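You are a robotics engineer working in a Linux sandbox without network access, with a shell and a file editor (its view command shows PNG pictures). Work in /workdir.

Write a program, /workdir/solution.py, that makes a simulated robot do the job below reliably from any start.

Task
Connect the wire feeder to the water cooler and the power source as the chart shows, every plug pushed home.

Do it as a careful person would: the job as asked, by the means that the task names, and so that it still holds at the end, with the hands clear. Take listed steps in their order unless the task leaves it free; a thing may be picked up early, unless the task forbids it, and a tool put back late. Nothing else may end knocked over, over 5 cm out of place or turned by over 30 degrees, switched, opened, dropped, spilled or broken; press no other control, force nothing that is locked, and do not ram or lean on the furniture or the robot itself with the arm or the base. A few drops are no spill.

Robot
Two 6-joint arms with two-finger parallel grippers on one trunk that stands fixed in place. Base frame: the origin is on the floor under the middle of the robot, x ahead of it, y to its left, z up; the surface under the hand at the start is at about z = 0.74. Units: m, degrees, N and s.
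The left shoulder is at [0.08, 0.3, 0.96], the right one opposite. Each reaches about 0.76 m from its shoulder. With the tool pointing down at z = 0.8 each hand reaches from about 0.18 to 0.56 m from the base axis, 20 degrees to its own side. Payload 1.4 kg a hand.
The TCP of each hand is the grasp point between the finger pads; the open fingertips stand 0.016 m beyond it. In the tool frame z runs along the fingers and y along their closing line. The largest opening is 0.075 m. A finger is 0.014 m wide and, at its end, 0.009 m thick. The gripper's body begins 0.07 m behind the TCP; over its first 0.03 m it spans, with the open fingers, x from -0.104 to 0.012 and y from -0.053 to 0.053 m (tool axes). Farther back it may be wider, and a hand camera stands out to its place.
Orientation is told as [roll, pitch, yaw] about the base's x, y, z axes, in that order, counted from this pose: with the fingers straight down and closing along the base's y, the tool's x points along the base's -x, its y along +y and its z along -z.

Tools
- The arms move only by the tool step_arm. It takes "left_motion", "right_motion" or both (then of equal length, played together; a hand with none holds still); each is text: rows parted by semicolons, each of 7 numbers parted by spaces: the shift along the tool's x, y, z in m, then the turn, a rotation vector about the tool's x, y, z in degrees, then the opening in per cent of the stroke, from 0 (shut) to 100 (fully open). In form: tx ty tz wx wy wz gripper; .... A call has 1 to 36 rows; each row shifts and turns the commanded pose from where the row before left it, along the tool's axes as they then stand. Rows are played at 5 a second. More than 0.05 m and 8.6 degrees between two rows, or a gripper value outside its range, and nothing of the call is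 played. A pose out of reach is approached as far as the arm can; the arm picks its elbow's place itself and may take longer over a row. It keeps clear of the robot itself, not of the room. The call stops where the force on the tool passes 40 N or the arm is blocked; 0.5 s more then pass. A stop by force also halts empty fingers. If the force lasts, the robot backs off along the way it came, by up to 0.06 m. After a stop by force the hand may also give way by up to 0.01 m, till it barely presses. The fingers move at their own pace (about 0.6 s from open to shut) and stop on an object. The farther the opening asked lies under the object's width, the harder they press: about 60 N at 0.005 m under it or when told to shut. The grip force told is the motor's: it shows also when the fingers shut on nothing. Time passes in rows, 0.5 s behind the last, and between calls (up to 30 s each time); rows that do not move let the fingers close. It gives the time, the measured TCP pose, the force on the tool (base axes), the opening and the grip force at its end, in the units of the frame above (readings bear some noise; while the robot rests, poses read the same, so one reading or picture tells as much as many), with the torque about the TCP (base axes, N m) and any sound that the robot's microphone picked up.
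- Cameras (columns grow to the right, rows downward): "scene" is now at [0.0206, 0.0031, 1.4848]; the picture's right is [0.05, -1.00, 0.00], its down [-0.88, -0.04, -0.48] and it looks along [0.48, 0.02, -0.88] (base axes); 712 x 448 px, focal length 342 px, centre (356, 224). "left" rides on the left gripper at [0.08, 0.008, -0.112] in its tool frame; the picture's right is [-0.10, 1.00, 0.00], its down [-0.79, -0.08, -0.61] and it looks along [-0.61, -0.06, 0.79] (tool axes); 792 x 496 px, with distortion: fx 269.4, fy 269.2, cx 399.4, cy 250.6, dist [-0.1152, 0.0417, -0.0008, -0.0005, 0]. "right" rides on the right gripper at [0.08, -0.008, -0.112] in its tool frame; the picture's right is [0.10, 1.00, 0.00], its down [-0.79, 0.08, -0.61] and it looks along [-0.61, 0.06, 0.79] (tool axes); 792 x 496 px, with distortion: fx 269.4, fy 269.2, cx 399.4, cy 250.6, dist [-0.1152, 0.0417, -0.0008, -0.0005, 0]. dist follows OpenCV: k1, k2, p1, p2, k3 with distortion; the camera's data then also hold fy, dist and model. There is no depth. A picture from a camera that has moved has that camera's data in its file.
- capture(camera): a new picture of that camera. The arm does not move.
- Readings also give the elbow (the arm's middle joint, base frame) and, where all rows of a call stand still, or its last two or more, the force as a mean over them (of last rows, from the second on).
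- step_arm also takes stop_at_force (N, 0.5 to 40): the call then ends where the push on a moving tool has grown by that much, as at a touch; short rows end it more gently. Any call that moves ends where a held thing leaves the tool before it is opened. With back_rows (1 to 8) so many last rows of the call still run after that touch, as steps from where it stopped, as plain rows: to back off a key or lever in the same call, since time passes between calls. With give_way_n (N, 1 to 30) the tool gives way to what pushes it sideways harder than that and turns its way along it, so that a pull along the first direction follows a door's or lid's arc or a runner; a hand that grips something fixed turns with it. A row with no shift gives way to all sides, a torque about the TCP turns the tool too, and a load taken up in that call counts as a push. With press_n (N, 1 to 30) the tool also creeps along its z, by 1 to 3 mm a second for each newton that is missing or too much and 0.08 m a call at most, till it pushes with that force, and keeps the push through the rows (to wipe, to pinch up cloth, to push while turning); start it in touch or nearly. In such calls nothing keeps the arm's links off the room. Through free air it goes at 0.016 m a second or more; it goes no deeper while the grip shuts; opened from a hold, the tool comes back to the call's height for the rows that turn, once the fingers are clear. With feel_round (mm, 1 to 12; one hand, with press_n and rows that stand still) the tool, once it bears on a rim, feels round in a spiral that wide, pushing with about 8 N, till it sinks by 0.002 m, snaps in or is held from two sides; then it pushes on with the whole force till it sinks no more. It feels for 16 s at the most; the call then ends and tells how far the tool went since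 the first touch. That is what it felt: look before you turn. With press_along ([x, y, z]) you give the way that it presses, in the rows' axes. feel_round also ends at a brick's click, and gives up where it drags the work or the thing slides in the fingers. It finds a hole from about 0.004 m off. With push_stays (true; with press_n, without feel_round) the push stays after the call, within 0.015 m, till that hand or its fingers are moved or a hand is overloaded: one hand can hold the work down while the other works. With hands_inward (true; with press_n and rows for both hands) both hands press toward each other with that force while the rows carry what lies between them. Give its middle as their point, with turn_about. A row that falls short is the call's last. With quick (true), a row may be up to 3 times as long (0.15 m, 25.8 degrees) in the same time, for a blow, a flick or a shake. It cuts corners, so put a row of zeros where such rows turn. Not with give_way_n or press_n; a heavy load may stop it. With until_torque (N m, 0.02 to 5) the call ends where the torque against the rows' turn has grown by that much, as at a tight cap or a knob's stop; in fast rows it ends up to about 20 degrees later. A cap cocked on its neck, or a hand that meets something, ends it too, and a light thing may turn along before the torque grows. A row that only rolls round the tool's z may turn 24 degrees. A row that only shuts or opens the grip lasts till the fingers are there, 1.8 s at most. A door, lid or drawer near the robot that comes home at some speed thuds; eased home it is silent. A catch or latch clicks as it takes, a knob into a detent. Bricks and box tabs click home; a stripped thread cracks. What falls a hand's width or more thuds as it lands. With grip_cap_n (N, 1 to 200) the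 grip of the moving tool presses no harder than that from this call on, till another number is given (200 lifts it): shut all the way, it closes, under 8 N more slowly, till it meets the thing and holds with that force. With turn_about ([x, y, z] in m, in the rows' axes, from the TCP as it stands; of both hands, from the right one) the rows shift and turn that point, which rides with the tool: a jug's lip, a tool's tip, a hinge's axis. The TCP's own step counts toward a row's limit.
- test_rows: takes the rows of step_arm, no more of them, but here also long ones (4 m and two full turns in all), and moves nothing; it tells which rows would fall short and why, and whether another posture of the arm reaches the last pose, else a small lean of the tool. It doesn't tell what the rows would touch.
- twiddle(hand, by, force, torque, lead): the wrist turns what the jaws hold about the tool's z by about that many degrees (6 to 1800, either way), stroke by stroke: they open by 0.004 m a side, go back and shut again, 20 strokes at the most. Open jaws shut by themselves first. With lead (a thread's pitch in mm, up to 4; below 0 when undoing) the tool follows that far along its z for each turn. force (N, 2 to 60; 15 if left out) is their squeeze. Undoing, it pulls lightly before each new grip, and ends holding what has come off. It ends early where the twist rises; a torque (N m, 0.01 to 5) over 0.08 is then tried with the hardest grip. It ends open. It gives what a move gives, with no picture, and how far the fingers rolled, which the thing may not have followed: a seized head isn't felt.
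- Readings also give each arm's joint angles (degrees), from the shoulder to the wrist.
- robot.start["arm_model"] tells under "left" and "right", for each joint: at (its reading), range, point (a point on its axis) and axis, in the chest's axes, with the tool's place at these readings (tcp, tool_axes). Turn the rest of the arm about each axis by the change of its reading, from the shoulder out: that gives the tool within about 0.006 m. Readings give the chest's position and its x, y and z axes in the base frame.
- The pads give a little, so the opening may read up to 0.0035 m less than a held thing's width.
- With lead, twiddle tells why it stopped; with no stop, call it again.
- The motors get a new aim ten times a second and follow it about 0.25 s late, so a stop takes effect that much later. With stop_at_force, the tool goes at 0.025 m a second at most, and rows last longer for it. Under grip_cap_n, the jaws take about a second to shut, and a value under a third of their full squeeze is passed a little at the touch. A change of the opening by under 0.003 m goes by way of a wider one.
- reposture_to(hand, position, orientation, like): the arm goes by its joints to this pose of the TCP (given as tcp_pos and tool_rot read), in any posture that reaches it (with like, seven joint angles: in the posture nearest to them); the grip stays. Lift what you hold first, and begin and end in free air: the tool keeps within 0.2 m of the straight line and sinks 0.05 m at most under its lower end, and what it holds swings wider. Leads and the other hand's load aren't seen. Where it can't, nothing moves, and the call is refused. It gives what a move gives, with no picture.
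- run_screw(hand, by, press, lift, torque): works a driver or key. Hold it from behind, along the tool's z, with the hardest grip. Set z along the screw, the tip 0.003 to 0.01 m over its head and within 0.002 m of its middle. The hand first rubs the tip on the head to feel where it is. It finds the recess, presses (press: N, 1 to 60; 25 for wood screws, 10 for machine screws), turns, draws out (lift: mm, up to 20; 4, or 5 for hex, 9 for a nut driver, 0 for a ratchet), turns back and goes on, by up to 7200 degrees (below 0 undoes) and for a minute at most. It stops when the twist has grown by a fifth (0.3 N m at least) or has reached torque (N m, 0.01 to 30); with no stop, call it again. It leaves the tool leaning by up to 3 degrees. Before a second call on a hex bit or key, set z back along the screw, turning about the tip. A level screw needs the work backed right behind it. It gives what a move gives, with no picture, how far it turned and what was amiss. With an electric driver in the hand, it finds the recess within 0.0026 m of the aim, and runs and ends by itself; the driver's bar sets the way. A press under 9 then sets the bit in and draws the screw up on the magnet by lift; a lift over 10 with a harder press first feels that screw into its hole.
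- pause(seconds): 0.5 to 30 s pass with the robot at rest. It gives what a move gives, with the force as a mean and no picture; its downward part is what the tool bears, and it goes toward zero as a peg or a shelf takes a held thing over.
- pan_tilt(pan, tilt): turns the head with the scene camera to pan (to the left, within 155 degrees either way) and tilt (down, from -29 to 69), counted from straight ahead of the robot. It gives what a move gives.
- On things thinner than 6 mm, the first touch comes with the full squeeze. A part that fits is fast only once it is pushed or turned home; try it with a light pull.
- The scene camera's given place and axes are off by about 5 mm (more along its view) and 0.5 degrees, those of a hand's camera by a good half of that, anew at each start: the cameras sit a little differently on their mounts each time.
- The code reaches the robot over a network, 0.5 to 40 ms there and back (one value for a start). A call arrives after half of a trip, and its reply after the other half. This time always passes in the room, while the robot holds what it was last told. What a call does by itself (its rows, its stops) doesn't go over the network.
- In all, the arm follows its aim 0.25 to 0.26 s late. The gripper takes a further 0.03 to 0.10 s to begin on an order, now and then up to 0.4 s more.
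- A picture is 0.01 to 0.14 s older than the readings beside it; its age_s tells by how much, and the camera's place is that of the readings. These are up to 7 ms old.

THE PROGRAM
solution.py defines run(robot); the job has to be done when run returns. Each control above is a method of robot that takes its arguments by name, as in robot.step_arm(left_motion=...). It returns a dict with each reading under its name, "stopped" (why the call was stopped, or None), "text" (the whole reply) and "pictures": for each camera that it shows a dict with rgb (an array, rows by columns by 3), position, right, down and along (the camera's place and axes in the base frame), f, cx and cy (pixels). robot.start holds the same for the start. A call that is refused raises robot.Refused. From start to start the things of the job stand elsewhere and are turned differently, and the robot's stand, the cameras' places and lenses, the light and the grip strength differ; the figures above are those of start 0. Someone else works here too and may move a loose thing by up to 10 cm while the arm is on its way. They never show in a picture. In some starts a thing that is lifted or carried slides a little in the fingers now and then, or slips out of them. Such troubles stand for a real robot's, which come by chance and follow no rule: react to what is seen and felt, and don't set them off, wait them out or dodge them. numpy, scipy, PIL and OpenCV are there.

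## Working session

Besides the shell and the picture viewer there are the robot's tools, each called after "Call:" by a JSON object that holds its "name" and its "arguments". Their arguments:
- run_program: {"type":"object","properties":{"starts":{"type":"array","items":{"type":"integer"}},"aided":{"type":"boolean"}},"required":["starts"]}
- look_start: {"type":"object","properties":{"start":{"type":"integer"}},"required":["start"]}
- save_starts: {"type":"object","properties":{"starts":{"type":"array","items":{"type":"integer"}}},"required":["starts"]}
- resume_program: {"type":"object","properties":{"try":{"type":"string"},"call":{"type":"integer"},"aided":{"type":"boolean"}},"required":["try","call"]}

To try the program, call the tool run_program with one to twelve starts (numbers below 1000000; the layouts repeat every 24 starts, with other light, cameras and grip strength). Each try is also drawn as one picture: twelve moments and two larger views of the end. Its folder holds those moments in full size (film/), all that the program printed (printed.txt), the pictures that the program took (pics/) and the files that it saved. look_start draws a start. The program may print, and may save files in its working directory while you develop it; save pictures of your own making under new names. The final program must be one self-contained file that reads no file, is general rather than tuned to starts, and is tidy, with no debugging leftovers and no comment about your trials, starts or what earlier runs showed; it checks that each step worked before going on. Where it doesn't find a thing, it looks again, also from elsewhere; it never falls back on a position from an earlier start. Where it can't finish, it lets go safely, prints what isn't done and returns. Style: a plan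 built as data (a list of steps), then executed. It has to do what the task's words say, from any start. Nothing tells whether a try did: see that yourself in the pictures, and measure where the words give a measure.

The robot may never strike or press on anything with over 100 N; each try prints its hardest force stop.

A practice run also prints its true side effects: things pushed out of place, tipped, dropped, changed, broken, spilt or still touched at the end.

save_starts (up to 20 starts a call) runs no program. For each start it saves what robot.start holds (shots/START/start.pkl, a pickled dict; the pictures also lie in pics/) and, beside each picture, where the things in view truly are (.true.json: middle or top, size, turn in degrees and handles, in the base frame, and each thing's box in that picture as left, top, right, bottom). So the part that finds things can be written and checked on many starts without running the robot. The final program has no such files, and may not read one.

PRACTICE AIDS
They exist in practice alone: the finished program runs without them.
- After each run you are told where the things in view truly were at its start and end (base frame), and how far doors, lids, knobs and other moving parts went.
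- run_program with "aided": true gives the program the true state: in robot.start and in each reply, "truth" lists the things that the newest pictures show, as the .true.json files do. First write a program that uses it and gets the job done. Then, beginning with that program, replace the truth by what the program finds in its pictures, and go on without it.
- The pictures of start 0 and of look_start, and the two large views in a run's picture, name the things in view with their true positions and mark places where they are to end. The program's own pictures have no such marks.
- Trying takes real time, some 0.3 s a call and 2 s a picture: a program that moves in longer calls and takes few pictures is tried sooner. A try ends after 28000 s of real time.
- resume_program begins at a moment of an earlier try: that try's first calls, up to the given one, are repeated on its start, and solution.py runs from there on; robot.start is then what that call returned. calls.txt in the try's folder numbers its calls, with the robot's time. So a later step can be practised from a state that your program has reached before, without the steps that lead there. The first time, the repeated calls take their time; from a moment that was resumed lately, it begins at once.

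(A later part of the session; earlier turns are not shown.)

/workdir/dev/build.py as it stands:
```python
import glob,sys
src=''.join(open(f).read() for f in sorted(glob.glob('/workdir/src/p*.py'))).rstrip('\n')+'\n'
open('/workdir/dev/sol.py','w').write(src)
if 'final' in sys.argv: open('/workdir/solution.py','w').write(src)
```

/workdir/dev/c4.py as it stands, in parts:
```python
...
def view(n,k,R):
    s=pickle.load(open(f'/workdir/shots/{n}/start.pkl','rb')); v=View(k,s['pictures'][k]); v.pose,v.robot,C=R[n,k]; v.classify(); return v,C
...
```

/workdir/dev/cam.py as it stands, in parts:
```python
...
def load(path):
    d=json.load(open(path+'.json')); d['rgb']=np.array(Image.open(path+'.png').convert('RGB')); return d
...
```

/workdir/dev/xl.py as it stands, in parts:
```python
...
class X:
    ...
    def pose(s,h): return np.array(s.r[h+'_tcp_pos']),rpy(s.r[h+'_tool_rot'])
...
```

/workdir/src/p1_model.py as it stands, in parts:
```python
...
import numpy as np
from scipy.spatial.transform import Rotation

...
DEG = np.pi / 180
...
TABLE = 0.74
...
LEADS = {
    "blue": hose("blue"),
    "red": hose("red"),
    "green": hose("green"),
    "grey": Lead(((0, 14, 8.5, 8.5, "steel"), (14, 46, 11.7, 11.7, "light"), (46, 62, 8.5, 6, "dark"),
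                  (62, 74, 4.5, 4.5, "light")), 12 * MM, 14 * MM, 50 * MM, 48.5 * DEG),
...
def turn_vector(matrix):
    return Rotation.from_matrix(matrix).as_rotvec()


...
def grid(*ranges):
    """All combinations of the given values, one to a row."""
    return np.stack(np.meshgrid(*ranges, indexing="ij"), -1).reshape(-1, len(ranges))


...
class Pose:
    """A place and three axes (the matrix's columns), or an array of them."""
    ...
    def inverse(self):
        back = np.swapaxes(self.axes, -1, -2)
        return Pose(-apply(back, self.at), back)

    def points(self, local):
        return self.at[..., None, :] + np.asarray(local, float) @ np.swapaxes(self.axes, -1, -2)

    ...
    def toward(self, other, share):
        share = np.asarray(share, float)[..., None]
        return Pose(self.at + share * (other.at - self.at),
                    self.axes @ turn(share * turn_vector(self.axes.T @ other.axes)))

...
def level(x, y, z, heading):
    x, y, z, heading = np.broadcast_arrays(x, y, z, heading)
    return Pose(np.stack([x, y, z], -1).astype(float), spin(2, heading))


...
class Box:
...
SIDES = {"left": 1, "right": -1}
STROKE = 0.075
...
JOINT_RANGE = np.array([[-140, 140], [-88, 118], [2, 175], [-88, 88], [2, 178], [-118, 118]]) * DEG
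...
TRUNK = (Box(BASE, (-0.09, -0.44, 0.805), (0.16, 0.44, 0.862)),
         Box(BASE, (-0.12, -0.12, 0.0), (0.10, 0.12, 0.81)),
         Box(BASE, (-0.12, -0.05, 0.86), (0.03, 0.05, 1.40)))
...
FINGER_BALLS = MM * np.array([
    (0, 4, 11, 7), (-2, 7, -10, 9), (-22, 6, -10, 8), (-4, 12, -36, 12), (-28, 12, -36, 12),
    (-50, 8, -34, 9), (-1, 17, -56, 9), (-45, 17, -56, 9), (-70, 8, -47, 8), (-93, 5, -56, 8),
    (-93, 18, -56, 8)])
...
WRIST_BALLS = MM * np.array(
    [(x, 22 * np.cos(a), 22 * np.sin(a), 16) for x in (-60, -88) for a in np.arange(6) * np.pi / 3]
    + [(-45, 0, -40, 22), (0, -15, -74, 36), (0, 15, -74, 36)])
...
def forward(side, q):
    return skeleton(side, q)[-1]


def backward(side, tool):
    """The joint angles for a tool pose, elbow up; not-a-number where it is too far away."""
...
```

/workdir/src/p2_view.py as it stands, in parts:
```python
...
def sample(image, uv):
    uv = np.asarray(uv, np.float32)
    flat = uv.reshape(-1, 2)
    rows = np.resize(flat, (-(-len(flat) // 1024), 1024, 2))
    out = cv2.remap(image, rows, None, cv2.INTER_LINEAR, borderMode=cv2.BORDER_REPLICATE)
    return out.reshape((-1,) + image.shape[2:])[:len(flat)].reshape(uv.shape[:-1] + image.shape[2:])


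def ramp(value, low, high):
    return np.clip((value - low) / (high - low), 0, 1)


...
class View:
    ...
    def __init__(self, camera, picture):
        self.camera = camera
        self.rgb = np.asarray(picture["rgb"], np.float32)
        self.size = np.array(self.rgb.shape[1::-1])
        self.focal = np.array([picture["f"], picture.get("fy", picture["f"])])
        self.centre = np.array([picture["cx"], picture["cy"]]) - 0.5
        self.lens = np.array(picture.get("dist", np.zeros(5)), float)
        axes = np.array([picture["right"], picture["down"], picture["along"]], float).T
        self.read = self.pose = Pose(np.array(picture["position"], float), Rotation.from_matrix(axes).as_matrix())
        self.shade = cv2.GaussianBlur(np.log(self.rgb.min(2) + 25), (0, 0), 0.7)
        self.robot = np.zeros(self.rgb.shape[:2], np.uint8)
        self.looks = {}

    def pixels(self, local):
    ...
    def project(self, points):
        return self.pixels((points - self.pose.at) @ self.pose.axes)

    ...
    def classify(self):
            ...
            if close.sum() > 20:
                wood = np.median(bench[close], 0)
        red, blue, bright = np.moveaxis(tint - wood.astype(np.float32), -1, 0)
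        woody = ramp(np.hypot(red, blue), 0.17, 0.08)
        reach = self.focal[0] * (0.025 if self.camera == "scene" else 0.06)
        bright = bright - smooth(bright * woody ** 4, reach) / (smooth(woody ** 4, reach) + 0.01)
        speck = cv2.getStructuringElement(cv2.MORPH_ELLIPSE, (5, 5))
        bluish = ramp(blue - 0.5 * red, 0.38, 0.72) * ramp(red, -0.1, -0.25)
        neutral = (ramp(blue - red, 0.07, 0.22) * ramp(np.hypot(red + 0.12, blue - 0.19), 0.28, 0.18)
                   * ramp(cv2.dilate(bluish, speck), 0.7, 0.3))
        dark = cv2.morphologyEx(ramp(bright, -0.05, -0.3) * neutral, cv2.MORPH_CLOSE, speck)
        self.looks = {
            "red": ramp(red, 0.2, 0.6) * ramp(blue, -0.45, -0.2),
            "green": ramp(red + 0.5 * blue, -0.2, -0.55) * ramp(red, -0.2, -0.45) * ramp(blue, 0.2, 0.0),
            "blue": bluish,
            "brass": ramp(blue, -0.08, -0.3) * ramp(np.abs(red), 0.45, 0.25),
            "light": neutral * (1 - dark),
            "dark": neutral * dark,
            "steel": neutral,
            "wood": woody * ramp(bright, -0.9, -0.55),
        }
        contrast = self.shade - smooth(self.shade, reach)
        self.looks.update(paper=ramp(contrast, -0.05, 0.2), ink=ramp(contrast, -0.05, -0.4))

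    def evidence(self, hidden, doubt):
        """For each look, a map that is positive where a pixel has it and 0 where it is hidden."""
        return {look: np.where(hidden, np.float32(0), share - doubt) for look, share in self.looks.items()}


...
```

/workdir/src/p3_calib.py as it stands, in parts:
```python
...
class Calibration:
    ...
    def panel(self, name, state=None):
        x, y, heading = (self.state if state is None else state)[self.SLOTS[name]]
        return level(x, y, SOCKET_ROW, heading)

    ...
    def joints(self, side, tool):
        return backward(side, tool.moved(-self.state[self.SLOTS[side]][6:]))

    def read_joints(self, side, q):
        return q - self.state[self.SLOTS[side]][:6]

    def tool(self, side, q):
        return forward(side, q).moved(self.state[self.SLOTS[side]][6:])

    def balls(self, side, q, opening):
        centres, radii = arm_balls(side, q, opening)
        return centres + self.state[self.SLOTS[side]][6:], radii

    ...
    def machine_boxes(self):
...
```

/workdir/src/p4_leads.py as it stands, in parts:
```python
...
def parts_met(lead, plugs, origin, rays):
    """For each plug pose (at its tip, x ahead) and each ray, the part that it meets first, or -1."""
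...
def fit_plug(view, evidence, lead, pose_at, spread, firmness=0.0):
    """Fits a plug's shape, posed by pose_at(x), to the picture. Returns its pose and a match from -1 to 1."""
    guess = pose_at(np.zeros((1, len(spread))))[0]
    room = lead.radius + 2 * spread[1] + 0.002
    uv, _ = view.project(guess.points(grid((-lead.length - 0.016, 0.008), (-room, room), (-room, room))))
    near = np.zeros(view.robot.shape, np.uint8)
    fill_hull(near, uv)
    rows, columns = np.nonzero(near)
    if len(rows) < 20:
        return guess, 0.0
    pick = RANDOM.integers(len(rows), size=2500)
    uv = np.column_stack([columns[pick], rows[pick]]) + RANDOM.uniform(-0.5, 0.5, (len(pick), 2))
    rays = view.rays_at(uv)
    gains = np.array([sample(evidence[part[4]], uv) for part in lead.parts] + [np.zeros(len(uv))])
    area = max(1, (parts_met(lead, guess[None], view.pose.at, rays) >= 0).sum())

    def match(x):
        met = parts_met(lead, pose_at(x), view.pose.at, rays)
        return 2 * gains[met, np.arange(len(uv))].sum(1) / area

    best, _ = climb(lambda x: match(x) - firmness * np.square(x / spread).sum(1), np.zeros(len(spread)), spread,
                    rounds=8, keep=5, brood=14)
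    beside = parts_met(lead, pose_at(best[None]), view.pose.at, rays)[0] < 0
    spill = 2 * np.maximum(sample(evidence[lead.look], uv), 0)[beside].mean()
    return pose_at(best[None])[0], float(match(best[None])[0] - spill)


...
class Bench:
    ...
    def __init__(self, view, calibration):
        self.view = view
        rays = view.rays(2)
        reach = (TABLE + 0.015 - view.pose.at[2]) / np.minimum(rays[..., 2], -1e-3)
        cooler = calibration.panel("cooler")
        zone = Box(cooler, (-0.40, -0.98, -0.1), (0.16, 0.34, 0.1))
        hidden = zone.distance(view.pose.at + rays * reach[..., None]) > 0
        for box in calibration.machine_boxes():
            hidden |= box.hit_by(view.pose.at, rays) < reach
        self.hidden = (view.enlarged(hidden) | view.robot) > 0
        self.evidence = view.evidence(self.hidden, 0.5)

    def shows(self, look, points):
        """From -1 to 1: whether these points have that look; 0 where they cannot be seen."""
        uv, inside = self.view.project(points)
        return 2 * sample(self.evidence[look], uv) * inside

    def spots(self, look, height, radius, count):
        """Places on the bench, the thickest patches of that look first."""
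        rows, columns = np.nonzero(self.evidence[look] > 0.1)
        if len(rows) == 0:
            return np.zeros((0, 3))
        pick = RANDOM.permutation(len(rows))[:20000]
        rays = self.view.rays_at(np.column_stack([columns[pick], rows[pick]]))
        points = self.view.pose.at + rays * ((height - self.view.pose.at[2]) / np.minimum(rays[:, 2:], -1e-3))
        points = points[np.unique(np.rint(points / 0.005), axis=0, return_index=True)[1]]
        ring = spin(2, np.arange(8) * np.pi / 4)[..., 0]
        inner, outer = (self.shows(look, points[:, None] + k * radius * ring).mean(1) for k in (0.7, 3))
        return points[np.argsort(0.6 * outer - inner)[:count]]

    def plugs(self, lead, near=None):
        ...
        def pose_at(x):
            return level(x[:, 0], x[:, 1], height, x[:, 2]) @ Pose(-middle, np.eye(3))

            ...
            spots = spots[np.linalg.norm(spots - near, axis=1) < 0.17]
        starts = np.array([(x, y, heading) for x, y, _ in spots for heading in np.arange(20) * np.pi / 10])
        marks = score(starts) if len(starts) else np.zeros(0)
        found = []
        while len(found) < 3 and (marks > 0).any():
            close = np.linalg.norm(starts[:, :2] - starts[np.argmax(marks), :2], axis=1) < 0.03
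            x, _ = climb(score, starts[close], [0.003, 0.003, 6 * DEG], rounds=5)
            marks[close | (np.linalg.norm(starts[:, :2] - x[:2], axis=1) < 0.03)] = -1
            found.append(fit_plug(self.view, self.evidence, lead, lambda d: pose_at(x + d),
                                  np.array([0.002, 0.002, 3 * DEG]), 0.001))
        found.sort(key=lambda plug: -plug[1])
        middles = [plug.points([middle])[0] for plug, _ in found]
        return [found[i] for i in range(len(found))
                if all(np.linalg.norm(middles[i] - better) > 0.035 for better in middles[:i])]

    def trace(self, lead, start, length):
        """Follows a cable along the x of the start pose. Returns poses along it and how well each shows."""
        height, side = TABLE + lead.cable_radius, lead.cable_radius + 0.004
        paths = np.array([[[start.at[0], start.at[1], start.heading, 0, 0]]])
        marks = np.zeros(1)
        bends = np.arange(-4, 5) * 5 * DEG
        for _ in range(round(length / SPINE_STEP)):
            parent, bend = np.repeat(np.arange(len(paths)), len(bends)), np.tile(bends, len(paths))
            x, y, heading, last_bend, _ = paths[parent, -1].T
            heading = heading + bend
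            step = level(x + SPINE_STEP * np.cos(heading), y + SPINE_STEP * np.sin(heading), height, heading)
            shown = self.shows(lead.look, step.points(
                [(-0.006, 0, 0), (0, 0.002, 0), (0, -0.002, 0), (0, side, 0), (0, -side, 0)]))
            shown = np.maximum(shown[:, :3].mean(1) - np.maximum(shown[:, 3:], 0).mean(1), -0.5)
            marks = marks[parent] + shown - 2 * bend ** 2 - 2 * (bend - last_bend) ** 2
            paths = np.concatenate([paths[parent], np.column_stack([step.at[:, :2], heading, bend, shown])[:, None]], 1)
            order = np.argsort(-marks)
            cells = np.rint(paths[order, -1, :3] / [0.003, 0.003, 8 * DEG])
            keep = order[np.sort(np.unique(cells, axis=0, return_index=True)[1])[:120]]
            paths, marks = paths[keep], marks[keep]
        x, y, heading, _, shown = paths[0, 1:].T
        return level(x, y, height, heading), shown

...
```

View /workdir/dev/g.png

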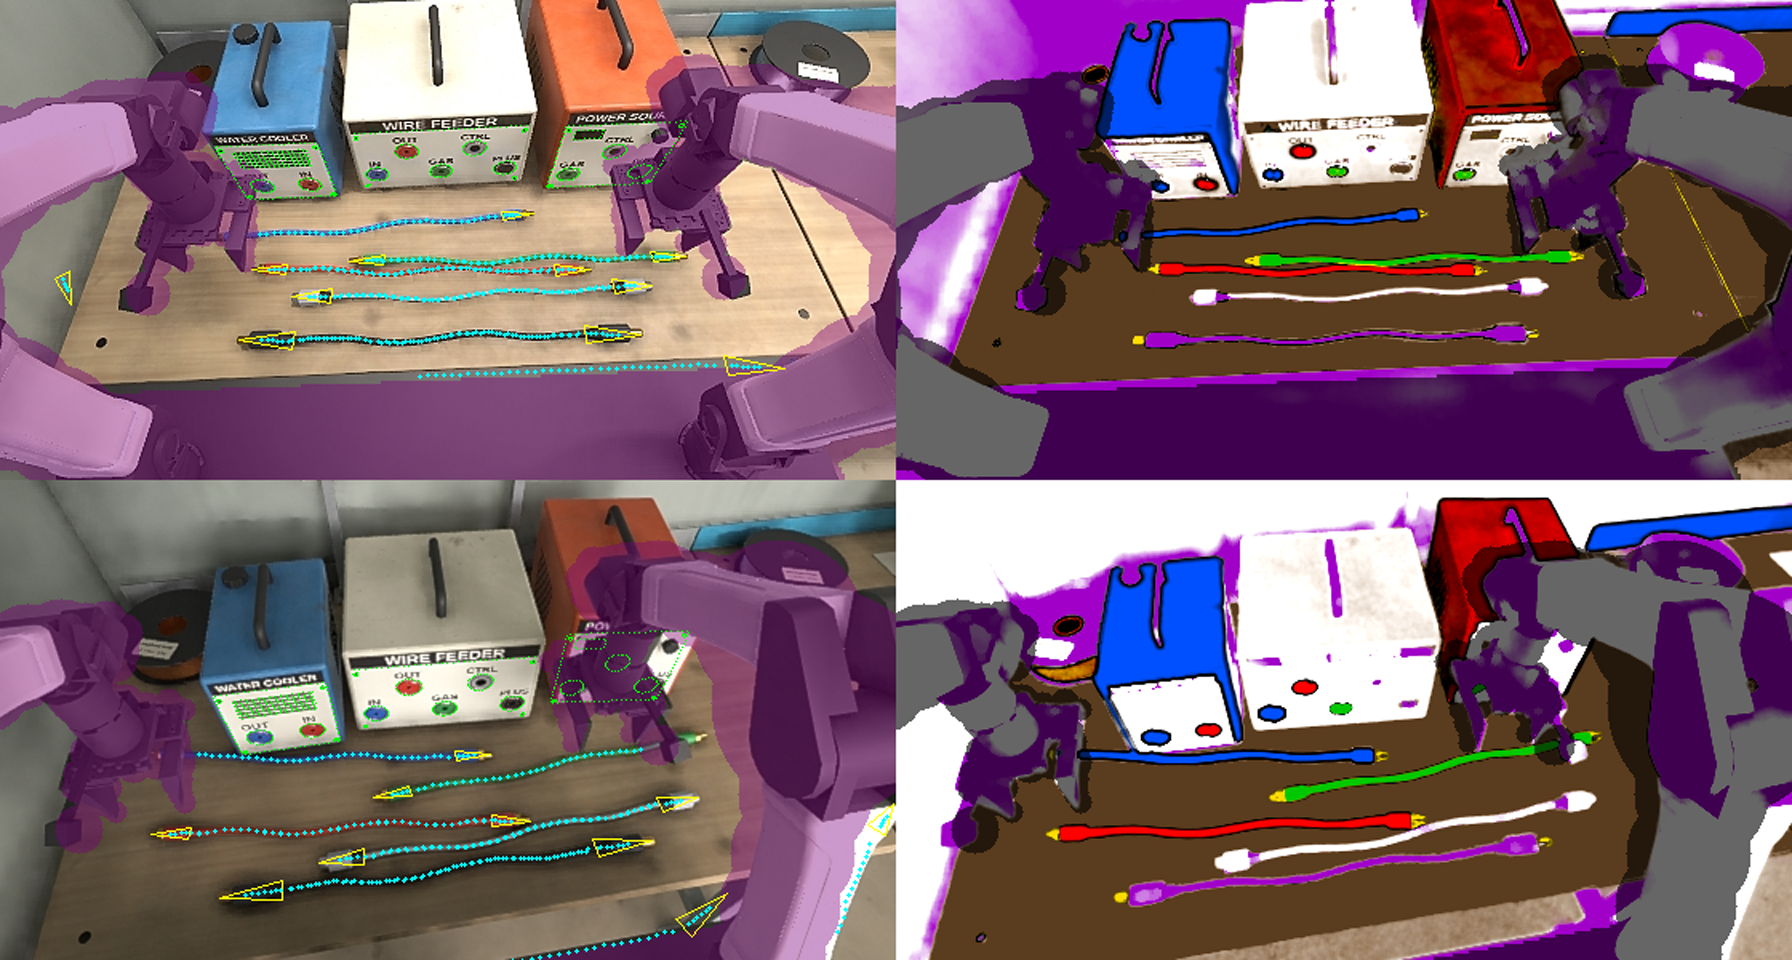

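View /workdir/dev/g2.png

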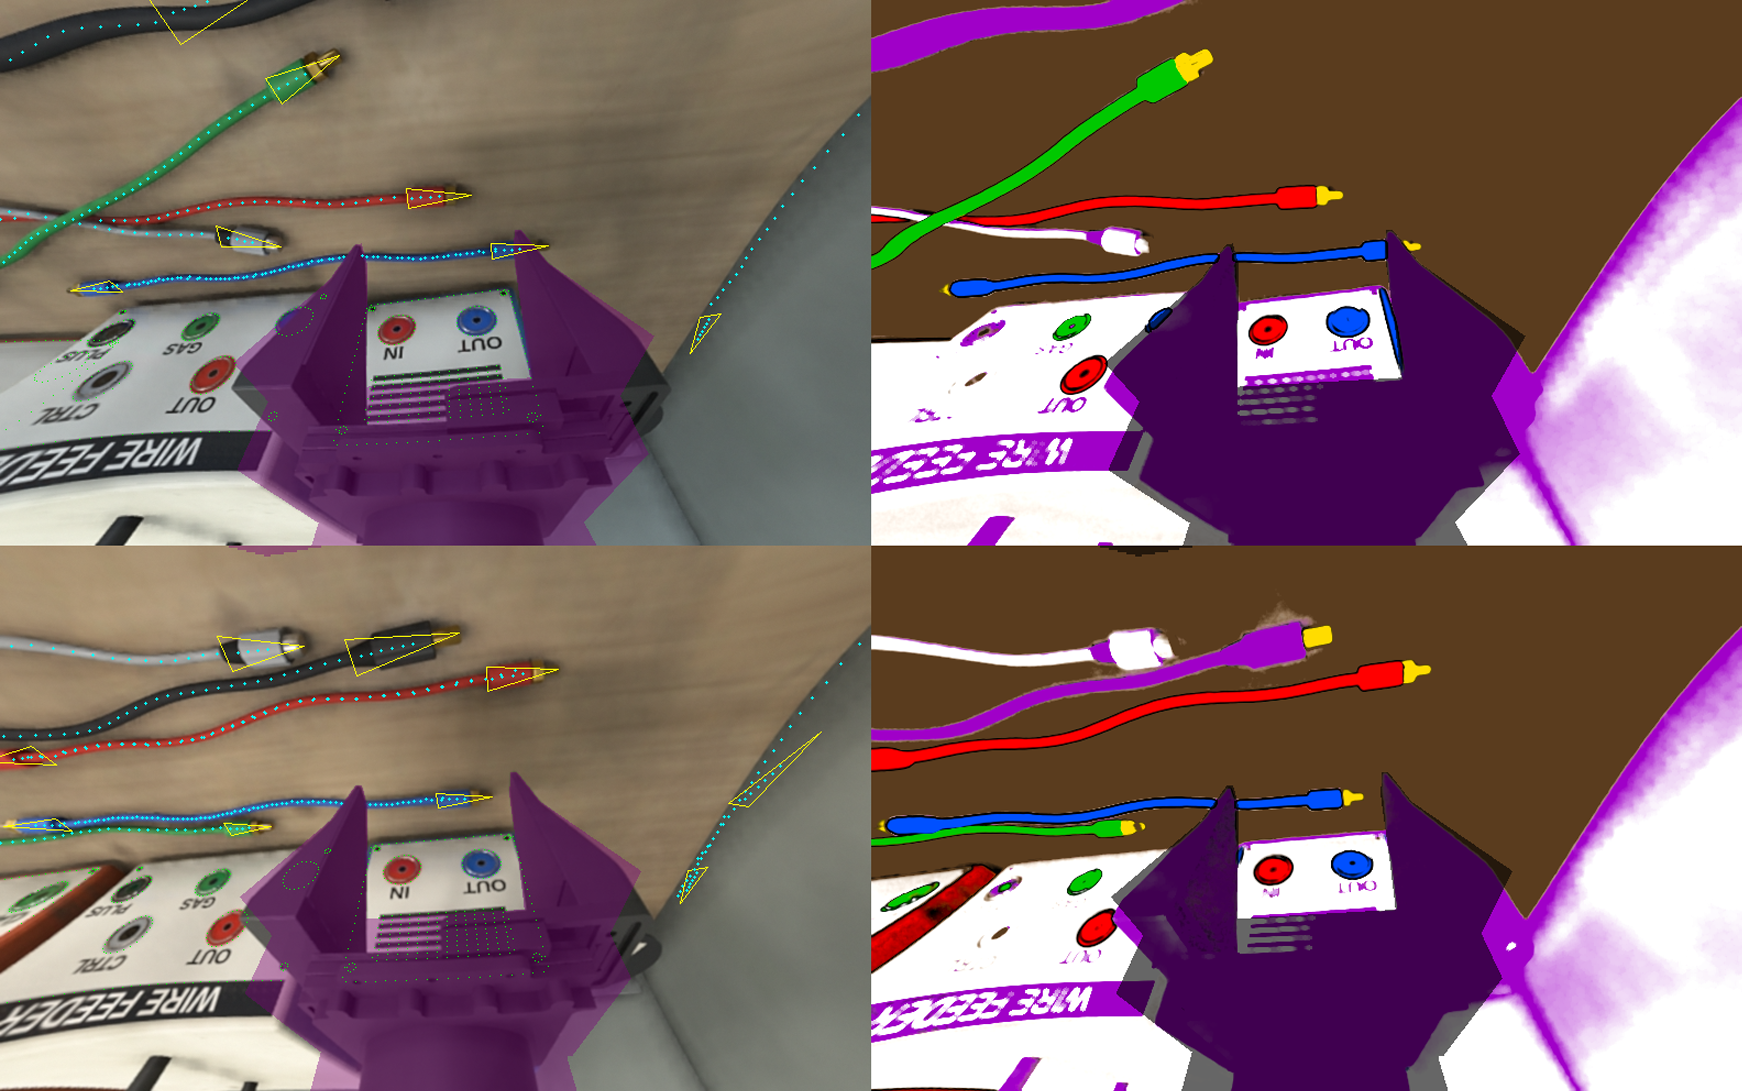

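```bash
cd /workdir; python3 - <<'E'
p='src/p2_view.py'; s=open(p).read()
old=s[s.index('        neutral = (ramp'):s.index('        self.looks = {\n            "red"')]
new='''        colourless = ramp(np.hypot(red + 0.1, blue - 0.15), 0.3, 0.2) * ramp(cv2.dilate(bluish, speck), 0.7, 0.3)
        neutral = colourless * ramp(blue - red - 0.25 * np.minimum(bright + 0.2, 0), 0.07, 0.22)
        dark = cv2.morphologyEx(ramp(bright, -0.05, -0.3) * neutral, cv2.MORPH_CLOSE, speck)
'''
s=s.replace(old,new).replace('"steel": neutral','"neutral": neutral')
open(p,'w').write(s)
p='src/p1_model.py'; s=open(p).read()
s=s.replace('"steel"','"neutral"'); open(p,'w').write(s)
p='src/p4_leads.py'; s=open(p).read()
s=s.replace('''    beside = parts_met(lead, pose_at(best[None]), view.pose.at, rays)[0] < 0
    spill = 2 * np.maximum(sample(evidence[lead.look], uv), 0)[beside].mean()
    return pose_at(best[None])[0], float(match(best[None])[0] - spill)
''','''    return pose_at(best[None])[0], float(match(best[None])[0])
''')
s=s.replace('''    def spots(self, look''','''    def spill(self, look, points):
        """From 0 to 1: whether that look, or one like it, goes on at these points beside a lead."""
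        return sample(self.view.looks["neutral" if look in ("dark", "light") else look], self.view.project(points)[0])

    def spots(self, look''')
s=s.replace('''            shown = self.shows(lead.look, step.points(
                [(-0.006, 0, 0), (0, 0.002, 0), (0, -0.002, 0), (0, side, 0), (0, -side, 0)]))
            shown = np.maximum(shown[:, :3].mean(1) - np.maximum(shown[:, 3:], 0).mean(1), -0.5)
''','''            shown = self.shows(lead.look, step.points([(-0.006, 0, 0), (0, 0.002, 0), (0, -0.002, 0)])).mean(1)
            spill = self.spill(lead.look, step.points([(0, side, 0), (0, -side, 0)])).max(1)
            shown = np.where(shown > 0, shown * (1 - 0.9 * spill), np.maximum(shown, -0.5))
''').replace('lead.cable_radius + 0.004\n','lead.cable_radius + 0.007\n')
s=s.replace('''            found.append(fit_plug(self.view, self.evidence, lead, lambda d: pose_at(x + d),
                                  np.array([0.002, 0.002, 3 * DEG]), 0.001))
''','''            plug, match = fit_plug(self.view, self.evidence, lead, lambda d: pose_at(x + d),
                                   np.array([0.002, 0.002, 3 * DEG]), 0.001)
            flanks = grid(-lead.length * np.array([0.1, 0.4, 0.7, 1]), np.array([-1, 1]) * (lead.radius + 0.01), [0])
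            found.append((plug, match - self.spill(lead.look, plug.points(flanks)).mean()))
''').replace('(0.16, 0.34, 0.1)','(0.16, 0.32, 0.1)')
open(p,'w').write(s)
E
python3 dev/build.py; (python3 dev/c2.py scene > dev/a.txt 2>&1 & python3 dev/c2.py left > dev/b.txt 2>&1; wait); cat dev/a.txt; echo; cat dev/b.txt
```

```text
blue 38 match [0.23 0.33 0.54 0.71] cable [ 3.  24.1 34. ]
red 47 match [0.42 0.59 0.7  0.81] cable [29. 33. 37.]
green 41 match [0.21 0.42 0.73 0.96] cable [23. 30. 34.]
grey 46 match [0.18 0.46 0.63 0.88] cable [24. 31. 36.]
black 46 match [-0.19  0.63  0.8   0.91] cable [ 0. 33. 37.]
weak [(0, 's', 'black', np.float32(-0.15), 0, 0), (0, 's', 'black', np.float32(-0.19), 0, 0), (2, 's', 'grey', np.float32(0.18), 6, 31), (10, 's', 'blue', np.float32(0.23), 8, 37), (10, 's', 'green', np.float32(0.23), 5, 30), (13, 's', 'blue', np.float32(0.28), 2, 3), (14, 's', 'blue', np.float32(0.23), 8, 37), (18, 's', 'grey', np.float32(0.18), 8, 37), (23, 's', 'green', np.float32(0.21), 3, 32)]
false [(2, 's', 'green', np.float32(0.34), 5, 27), (2, 's', 'grey', np.float32(0.21), 0, 8), (11, 's', 'blue', np.float32(0.23), 8, 32), (12, 's', 'blue', np.float32(0.33), 7, 7), (14, 's', 'green', np.float32(0.23), 4, 33), (23, 's', 'blue', np.float32(0.32), 8, 28), (23, 's', 'green', np.float32(0.24), 8, 31)]

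blue 43 match [0.13 0.5  0.65 0.88] cable [11.  24.2 34. ]
red 31 match [0.31 0.55 0.8  0.9 ] cable [14. 21. 36.]
green 25 match [0.3  0.66 0.81 0.91] cable [ 0.  12.4 23. ]
grey 23 match [0.17 0.27 0.54 0.78] cable [ 2.  4. 13.]
black 20 match [0.08 0.28 0.85 0.95] cable [ 0.   3.9 13.5]
weak [(2, 'l', 'green', np.float32(0.65), 0, 0), (2, 'l', 'black', np.float32(0.08), 0, 0), (3, 'l', 'black', np.float32(0.88), 7, 7), (4, 'l', 'grey', np.float32(0.52), 3, 3), (4, 'l', 'black', np.float32(0.77), 6, 6), (5, 'l', 'grey', np.float32(0.5), 7, 8), (6, 'l', 'green', np.float32(0.3), 5, 27), (7, 'l', 'black', np.float32(0.48), 6, 6), (11, 'l', 'grey', np.float32(0.54), 7, 9), (11, 'l', 'black', np.float32(0.29), 4, 4), (12, 'l', 'green', np.float32(0.73), 1, 1), (12, 'l', 'grey', np.float32(0.29), 8, 28), (12, 'l', 'grey', np.float32(0.17), 6, 28), (13, 'l', 'black', np.float32(0.64), 7, 7), (14, 'l', 'grey', np.float32(0.22), 8, 14), (15, 'l', 'black', np.float32(0.7), 3, 3), (16, 'l', 'grey', np.float32(0.45), 3, 3), (18, 'l', 'grey', np.float32(0.26), 7, 13), (21, 'l', 'grey', np.float32(0.52), 2, 2), (22, 'l', 'blue', np.float32(0.13), 7, 36), (23, 'l', 'grey', np.float32(0.37), 7, 8), (23, 'l', 'black', np.float32(0.19), 8, 14)]
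false [(8, 'l', 'black', np.float32(0.43), 8, 11), (8, 'l', 'black', np.float32(0.36), 6, 6), (8, 'l', 'black', np.float32(0.27), 8, 9), (20, 'l', 'blue', np.float32(0.32), 2, 14), (23, 'l', 'blue', np.float32(0.23), 7, 8), (23, 'l', 'grey', np.float32(0.26), 1, 10)]
```

```bash
cd /workdir; sed -i 's/^from scipy.spatial.transform import Rotation$/from scipy.sparse.csgraph import dijkstra\nfrom scipy.spatial.transform import Rotation/' src/p1_model.py
cat > src/p5_motion.py <<'E'
# ------------------------------------------------------------------------------ moving the arms

PARKED = np.array([0, 0, 86, 72, 90, 0]) * DEG
JOINT_LEVER = np.array([0.4, 0.45, 0.35, 0.25, 0.2, 0.12])
ROW_SHIFT, ROW_TURN = 0.048, 8.4 * DEG
FINGER_COUNT = 2 * len(FINGER_BALLS)


class Setback(Exception):
    """Something did not work out; the step can be tried again."""


def other(side):
    return "left" if side == "right" else "right"


def rows_needed(start, end):
    cosine = (np.sum(start.axes * end.axes, (-2, -1)) - 1) / 2
    return np.maximum(np.linalg.norm(end.at - start.at, axis=-1) / ROW_SHIFT,
                      np.arccos(np.clip(cosine, -1, 1)) / ROW_TURN)


class Body:
    """The robot's readings and commands. Its poses are as the arms read them, not calibrated."""

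    def __init__(self, robot):
        self.robot = robot
        self.note(robot.start)
        self.aim = dict(self.read)
        self.grip = {side: STROKE for side in SIDES}

    def note(self, reply):
        self.read, self.opening, self.force = {}, {}, {}
        for side in SIDES:
            turned = Rotation.from_euler("xyz", reply[side + "_tool_rot"], degrees=True).as_matrix()
            self.read[side] = Pose(np.array(reply[side + "_tcp_pos"], float), turned @ np.diag([-1.0, 1, -1]))
            self.opening[side] = float(reply[side + "_opening"])
            self.force[side] = np.array(reply[side + "_contact_force"], float)
        self.heard = " ".join(line for line in reply["text"].splitlines() if line.startswith("heard"))

    def play(self, side, poses, pace=1.0, rest=0, **options):
        """Takes the commanded pose along straight lines through the poses, then rests for some rows."""
        rows = []
        for pose in poses:
            count = max(1, int(np.ceil(rows_needed(self.aim[side], pose) / pace)))
            line = self.aim[side].toward(pose, np.linspace(0, 1, count + 1))
            steps = line[:-1].inverse() @ line[1:]
            rows += list(np.column_stack([steps.at, turn_vector(steps.axes) / DEG]))
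            self.aim[side] = pose
        rows += [np.zeros(6)] * rest
        opening = min(100 * self.grip[side] / STROKE, 100)
        for first in range(0, len(rows), 36):
            text = ";".join(" ".join(f"{value:.5f}" for value in (*row, opening)) for row in rows[first:first + 36])
            try:
                reply = self.robot.step_arm(**{side + "_motion": text}, **options)
            except self.robot.Refused as refusal:
                self.aim[side] = self.read[side]
                raise Setback(f"a move was refused: {refusal}") from refusal
            self.note(reply)
            if reply["stopped"]:
                self.aim[side] = self.read[side]
                raise Setback(f"the {side} arm stopped: {reply['stopped']}")

    def move(self, side, poses, **options):
        """Like play, but counted from where the tool has got to, which takes out its lag."""
        self.aim[side] = self.read[side]
        self.play(side, poses, **options)

    def set_grip(self, side, opening):
        self.grip[side] = opening
        self.play(side, [], rest=2)


class Room:
    """What one arm has to keep clear of: firm things, and the leads that hang from their sockets."""

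    def __init__(self, side, calibration, body, seated):
        self.side, self.calibration = side, calibration
        self.firm = [*calibration.machine_boxes(), *TRUNK,
                     Box(calibration.panel("cooler"), (-0.5, 0.34, -1), (1, 1, 1)),
                     *(Box(level(0.06, 0.3 * way, 0.86, 0), (-0.05, -0.05, 0), (0.06, 0.05, 0.1)) for way in (-1, 1))]
        self.leads = []
        for colour, machine in seated:
            socket, lead = calibration.socket(machine, colour), LEADS[colour]
            self.firm.append(Box(socket, (lead.pin - lead.length, -lead.radius, -lead.radius), (0, lead.radius, lead.radius)))
            self.leads.append(Box(socket, (-0.15, -0.02, -0.2), (0, 0.02, 0.005)))
        far = other(side)
        self.far_centres, self.far_radii = calibration.balls(
            far, calibration.true_joints(far, body.read[far]), body.opening[far])

    def clearance(self, q, opening):
        """The least gap between the arm and anything firm. A joint near its limit counts as a gap too."""
        known = np.nan_to_num(q)
        centres, radii = self.calibration.balls(self.side, known, opening)
        gap = np.min([box.distance(centres) for box in self.firm], 0)
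        for centre, radius in zip(self.far_centres[FINGER_COUNT::2], self.far_radii[FINGER_COUNT::2]):
            gap = np.minimum(gap, np.linalg.norm(centres - centre, axis=-1) - radius - 0.03)
        gap[..., -len(WRIST_BALLS) - 9:] -= 0.006
        gap[..., -2:] += 0.05
        over_bench = centres[..., 2] - TABLE + 0.03 * (np.arange(len(radii)) < FINGER_COUNT)
        read = self.calibration.read_joints(self.side, known)
        to_limit = 0.15 * np.minimum(read - JOINT_RANGE[:, 0], JOINT_RANGE[:, 1] - read).min(-1)
        return np.where(np.isnan(q).any(-1), -1, np.minimum((np.minimum(gap, over_bench) - radii).min(-1), to_limit))

    def clearance_at(self, tools, opening):
        return self.clearance(self.calibration.joints(self.side, tools), opening)

    def clearance_of_leads(self, q, opening):
        """The least gap between the hand and the leads, hanging or lying."""
        centres, radii = self.calibration.balls(self.side, q, opening)
        gap = np.min([centres[..., 2] - TABLE - 0.025] + [box.distance(centres) for box in self.leads], 0)
        return (gap - radii).min(-1)

    def route(self, start, goal, opening, tether=None):
        """Joint angles, a row apart, along a clear way. A tether (place, length) keeps the tool near that place."""
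        def gaps(q):
            found = [self.clearance(q, opening), self.clearance_of_leads(q, opening) + 0.01]
            if tether is not None:
                found.append(tether[1] - np.linalg.norm(self.calibration.tool(self.side, q).at - tether[0], axis=-1))
            return np.stack(found, -1)

        def distance(a, b):
            return np.linalg.norm((a - b) * JOINT_LEVER, axis=-1)

        ends = np.array([start, goal])
        at_ends = gaps(ends)

        def clear(q, kinds):
            wanted = np.minimum((at_ends + 0.1 * distance(q[:, None], ends)[..., None]).min(1) - 0.003, 0.02)
            return (gaps(q) >= wanted)[:, kinds].all(1)

        for kinds in (slice(None), slice(None, None, 2)):
            share = RANDOM.uniform(size=(300, 1))
            vias = start + share * (goal - start)
            vias += RANDOM.uniform(0, 0.8, (300, 1)) ** 2 * (PARKED - vias) * [0, 1, 1, 1, 0, 0]
            vias += RANDOM.uniform(0.01, 0.06, (300, 1)) * RANDOM.normal(size=(300, 6)) / JOINT_LEVER
            nodes = np.vstack([ends, vias[clear(vias, kinds)][:70]])
            cost = distance(nodes[:, None], nodes) + 0.02
            checked = set()
            for _ in range(250):
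                onward = dijkstra(cost, indices=1, return_predecessors=True)[1]
                if onward[0] < 0:
                    break
                chain = [0]
                while chain[-1] != 1:
                    chain.append(onward[chain[-1]])
                for a, b in set(zip(chain[:-1], chain[1:])) - checked:
                    if not clear(np.linspace(nodes[a], nodes[b], int(cost[a, b] / 0.015) + 2), kinds).all():
                        cost[a, b] = cost[b, a] = np.inf
                        break
                    checked.add((a, b))
                else:
                    return np.vstack([self.rows_between(nodes[a], nodes[b]) for a, b in zip(chain[:-1], chain[1:])])
        raise Setback(f"the {self.side} arm has no clear way")

    def rows_between(self, start, end):
        line = np.linspace(start, end, 60)
        tools = forward(self.side, line)
        rows = np.r_[0, np.cumsum(rows_needed(tools[:-1], tools[1:]) + 1e-9)]
        marks = np.linspace(0, rows[-1], int(rows[-1] / 0.9) + 2)[1:]
        return start + np.interp(marks, rows, np.linspace(0, 1, 60))[:, None] * (end - start)


E
python3 - <<'E'
p='/workdir/src/p3_calib.py'; s=open(p).read()
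s=s.replace('''    def read_joints(self, side, q):
        return q - self.state[self.SLOTS[side]][:6]
''','''    def true_joints(self, side, read):
        return backward(side, read) + self.state[self.SLOTS[side]][:6]

    def read_joints(self, side, q):
        return q - self.state[self.SLOTS[side]][:6]

    def read_tool(self, side, tool):
        return forward(side, self.read_joints(side, self.joints(side, tool)))
''')
open(p,'w').write(s)
E
grep -h "heard" -r runs/*/printed.txt | sort | uniq -c | head; python3 - <<'E'
import pickle
L=pickle.load(open('/workdir/runs/012_start1/log.pkl','rb'))
for n,name,kw,r in L:
    if 'heard' in r.get('text',''): print(repr(r['text'])); print(r.keys()); break
E
cat runs/012_start1/solution.py
```

```text
      1      | heard: snap
import sys; sys.path.insert(0,'/workdir/dev')
from xl import *
def run(robot):
    x=X(robot); h='left'
    x.mv(h,[0.30,0.30,1.0])
    x.mv('right',[0.32,-0.25,1.02],rpy([0,-40,40]))
    x.mv('right',[0.36,-0.08,1.04],rpy([0,-70,80]))
    x.mv(h,[0.33,0.17,0.99],rpy([0,0,-25]),g=45,hold=2); x.cap('right','scene')
    x.mv('right',[0.36,-0.02,1.06],rpy([0,-75,80]),hold=2); x.cap('right')
    x.mv(h,[0.33,0.17,0.99],rpy([0,0,-100]),hold=2); x.cap('right','scene')
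    x.mv(h,[0.33,0.17,0.99],rpy([0,0,0]))
    x.mv(h,[0.33,0.17,0.99],rpy([0,0,70]),hold=2); x.cap('right','scene')
    x.mv(h,[0.33,0.30,0.99],rpy([0,0,0]),hold=2); x.cap('right','scene')
    x.done()
```

```bash
cd /workdir; python3 - <<'E'
import pickle,glob
for f in sorted(glob.glob('/workdir/runs/*/log.pkl')):
  for n,name,kw,r in pickle.load(open(f,'rb')):
    if 'heard' in r.get('text',''): print(f,repr(r['text'])); print(list(r.keys()))
E
grep -h "stop=" runs/*/printed.txt | grep -v "stop=None" | sed 's/.*stop=//' | sort | uniq -c; grep -B12 -A6 "heard" runs/*/printed.txt | cut -c1-260 | tail -32
```

```text
      1 stopped in row 15 (left hand): the force on the tool changed by as much as was asked; the commanded pose now lies on the row's line, as far along as the tool got
      1 stopped in row 17 (left hand): the force on the tool changed by as much as was asked; the commanded pose now lies on the row's line, as far along as the tool got
      1 stopped in row 19 (left hand): the force on the tool changed by as much as was asked; the commanded pose now lies on the row's line, as far along as the tool got
      1 stopped in row 2 (left hand): the arm was blocked (forearm on something outside); the commanded pose is now the measured one
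      1 stopped in row 20 (left hand): the force on the tool changed by as much as was asked; the commanded pose now lies on the row's line, as far along as the tool got
      1 stopped in row 22 (left hand): the force on the tool changed by as much as was asked; the commanded pose now lies on the row's line, as far along as the tool got
      1 stopped in row 25 (left hand): the force on the tool changed by as much as was asked; the commanded pose now lies on the row's line, as far along as the tool got
      1 stopped in row 26 (left hand): the force on the tool changed by as much as was asked; the commanded pose now lies on the row's line, as far along as the tool got
      1 stopped in row 3 (left hand): the arm was blocked (forearm on something outside); the commanded pose is now the measured one
      1 stopped in row 4 (left hand): the force on the tool changed by as much as was asked; the commanded pose now lies on the row's line, as far along as the tool got
      1 stopped in row 5 (left hand): the arm was blocked (forearm on something outside); the commanded pose is now the measured one
      1 stopped in row 7 (left hand): the arm was blocked (forearm on something outside); the commanded pose is now the measured one
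runs/010_start1/printed.txt-    plug ([0.47, 0.209, 0.795], 89) 0.0173
runs/010_start1/printed.txt-[15]  t=45.2 left p=[0.4504, 0.2132, 0.7947] rot=[-2.5, -43.7, 2.5] err=[-20.8  -0.6 -16.1] F=[-5.9, -0.6, 1.5] T=[0.02, 0.02, 0.03] open=0.0156 gf=57.8 stop=None
runs/010_start1/printed.txt-    plug ([0.47, 0.21, 0.795], 89) 0.0185
runs/010_start1/printed.txt-[16]  t=46.1 left p=[0.4513, 0.2129, 0.7949] rot=[-2.1, -43.5, 2.3] err=[-22.4  -0.7 -17. ] F=[-10.6, -0.4, 2.9] T=[-0.1, -0.2, 0.02] open=0.0156 gf=58.4 stop=None
runs/010_start1/printed.txt-    plug ([0.471, 0.21, 0.795], 89) 0.019
runs/010_start1/printed.txt-[17]  t=47.0 left p=[0.4521, 0.2131, 0.7947] rot=[-2.0, -43.4, 2.4] err=[-24.   -0.5 -18.1] F=[-10.4, 0.0, 3.3] T=[-0.04, -0.17, -0.03] open=0.0156 gf=57.7 stop=None
runs/010_start1/printed.txt-    plug ([0.471, 0.21, 0.795], 89) 0.0199
runs/010_start1/printed.txt-[18]  t=47.9 left p=[0.453, 0.2129, 0.7949] rot=[-1.9, -43.3, 2.3] err=[-25.6  -0.5 -18.9] F=[-12.6, -0.7, 5.1] T=[0.0, -0.25, 0.0] open=0.0156 gf=58.0 stop=None
runs/010_start1/printed.txt-    plug ([0.472, 0.21, 0.795], 89) 0.0207
runs/010_start1/printed.txt-[19]  t=48.8 left p=[0.4543, 0.2131, 0.7948] rot=[-2.3, -43.5, 2.7] err=[-26.7  -0.3 -19.8] F=[-12.9, -0.5, 3.2] T=[0.01, -0.11, 0.03] open=0.0156 gf=57.6 stop=None
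runs/010_start1/printed.txt-    plug ([0.473, 0.21, 0.795], 89) 0.0216
runs/010_start1/printed.txt-[20]  t=49.7 left p=[0.4565, 0.213, 0.7944] rot=[-2.2, -43.8, 2.7] err=[-27.   -0.3 -21.1] F=[-12.2, -0.8, 3.7] T=[-0.04, -0.1, 0.02] open=0.0156 gf=58.0 stop=None
runs/010_start1/printed.txt:     | heard: snap
runs/010_start1/printed.txt-    plug ([0.475, 0.21, 0.795], 89) 0.0229
runs/010_start1/printed.txt-[21]  t=50.6 left p=[0.4571, 0.2131, 0.7944] rot=[-2.1, -43.6, 2.6] err=[-28.7  -0.2 -22.1] F=[-17.5, 0.1, 7.3] T=[-0.03, -0.43, 0.01] open=0.0156 gf=58.1 stop=None
runs/010_start1/printed.txt-    plug ([0.476, 0.21, 0.795], 89) 0.0249
runs/010_start1/printed.txt-[22]  t=51.5 left p=[0.4572, 0.2134, 0.7942] rot=[-2.1, -43.5, 2.6] err=[-31.1   0.2 -23.4] F=[-17.6, -1.7, 10.0] T=[0.0, -0.41, 0.0] open=0.0156 gf=57.8 stop=None
runs/010_start1/printed.txt-    plug ([0.476, 0.21, 0.795], 89) 0.0257
runs/010_start1/printed.txt-[23] capture leftTraceback (most recent call last):
  File "<stdin>", line 3, in <module>
ValueError: not enough values to unpack (expected 4, got 2)
```

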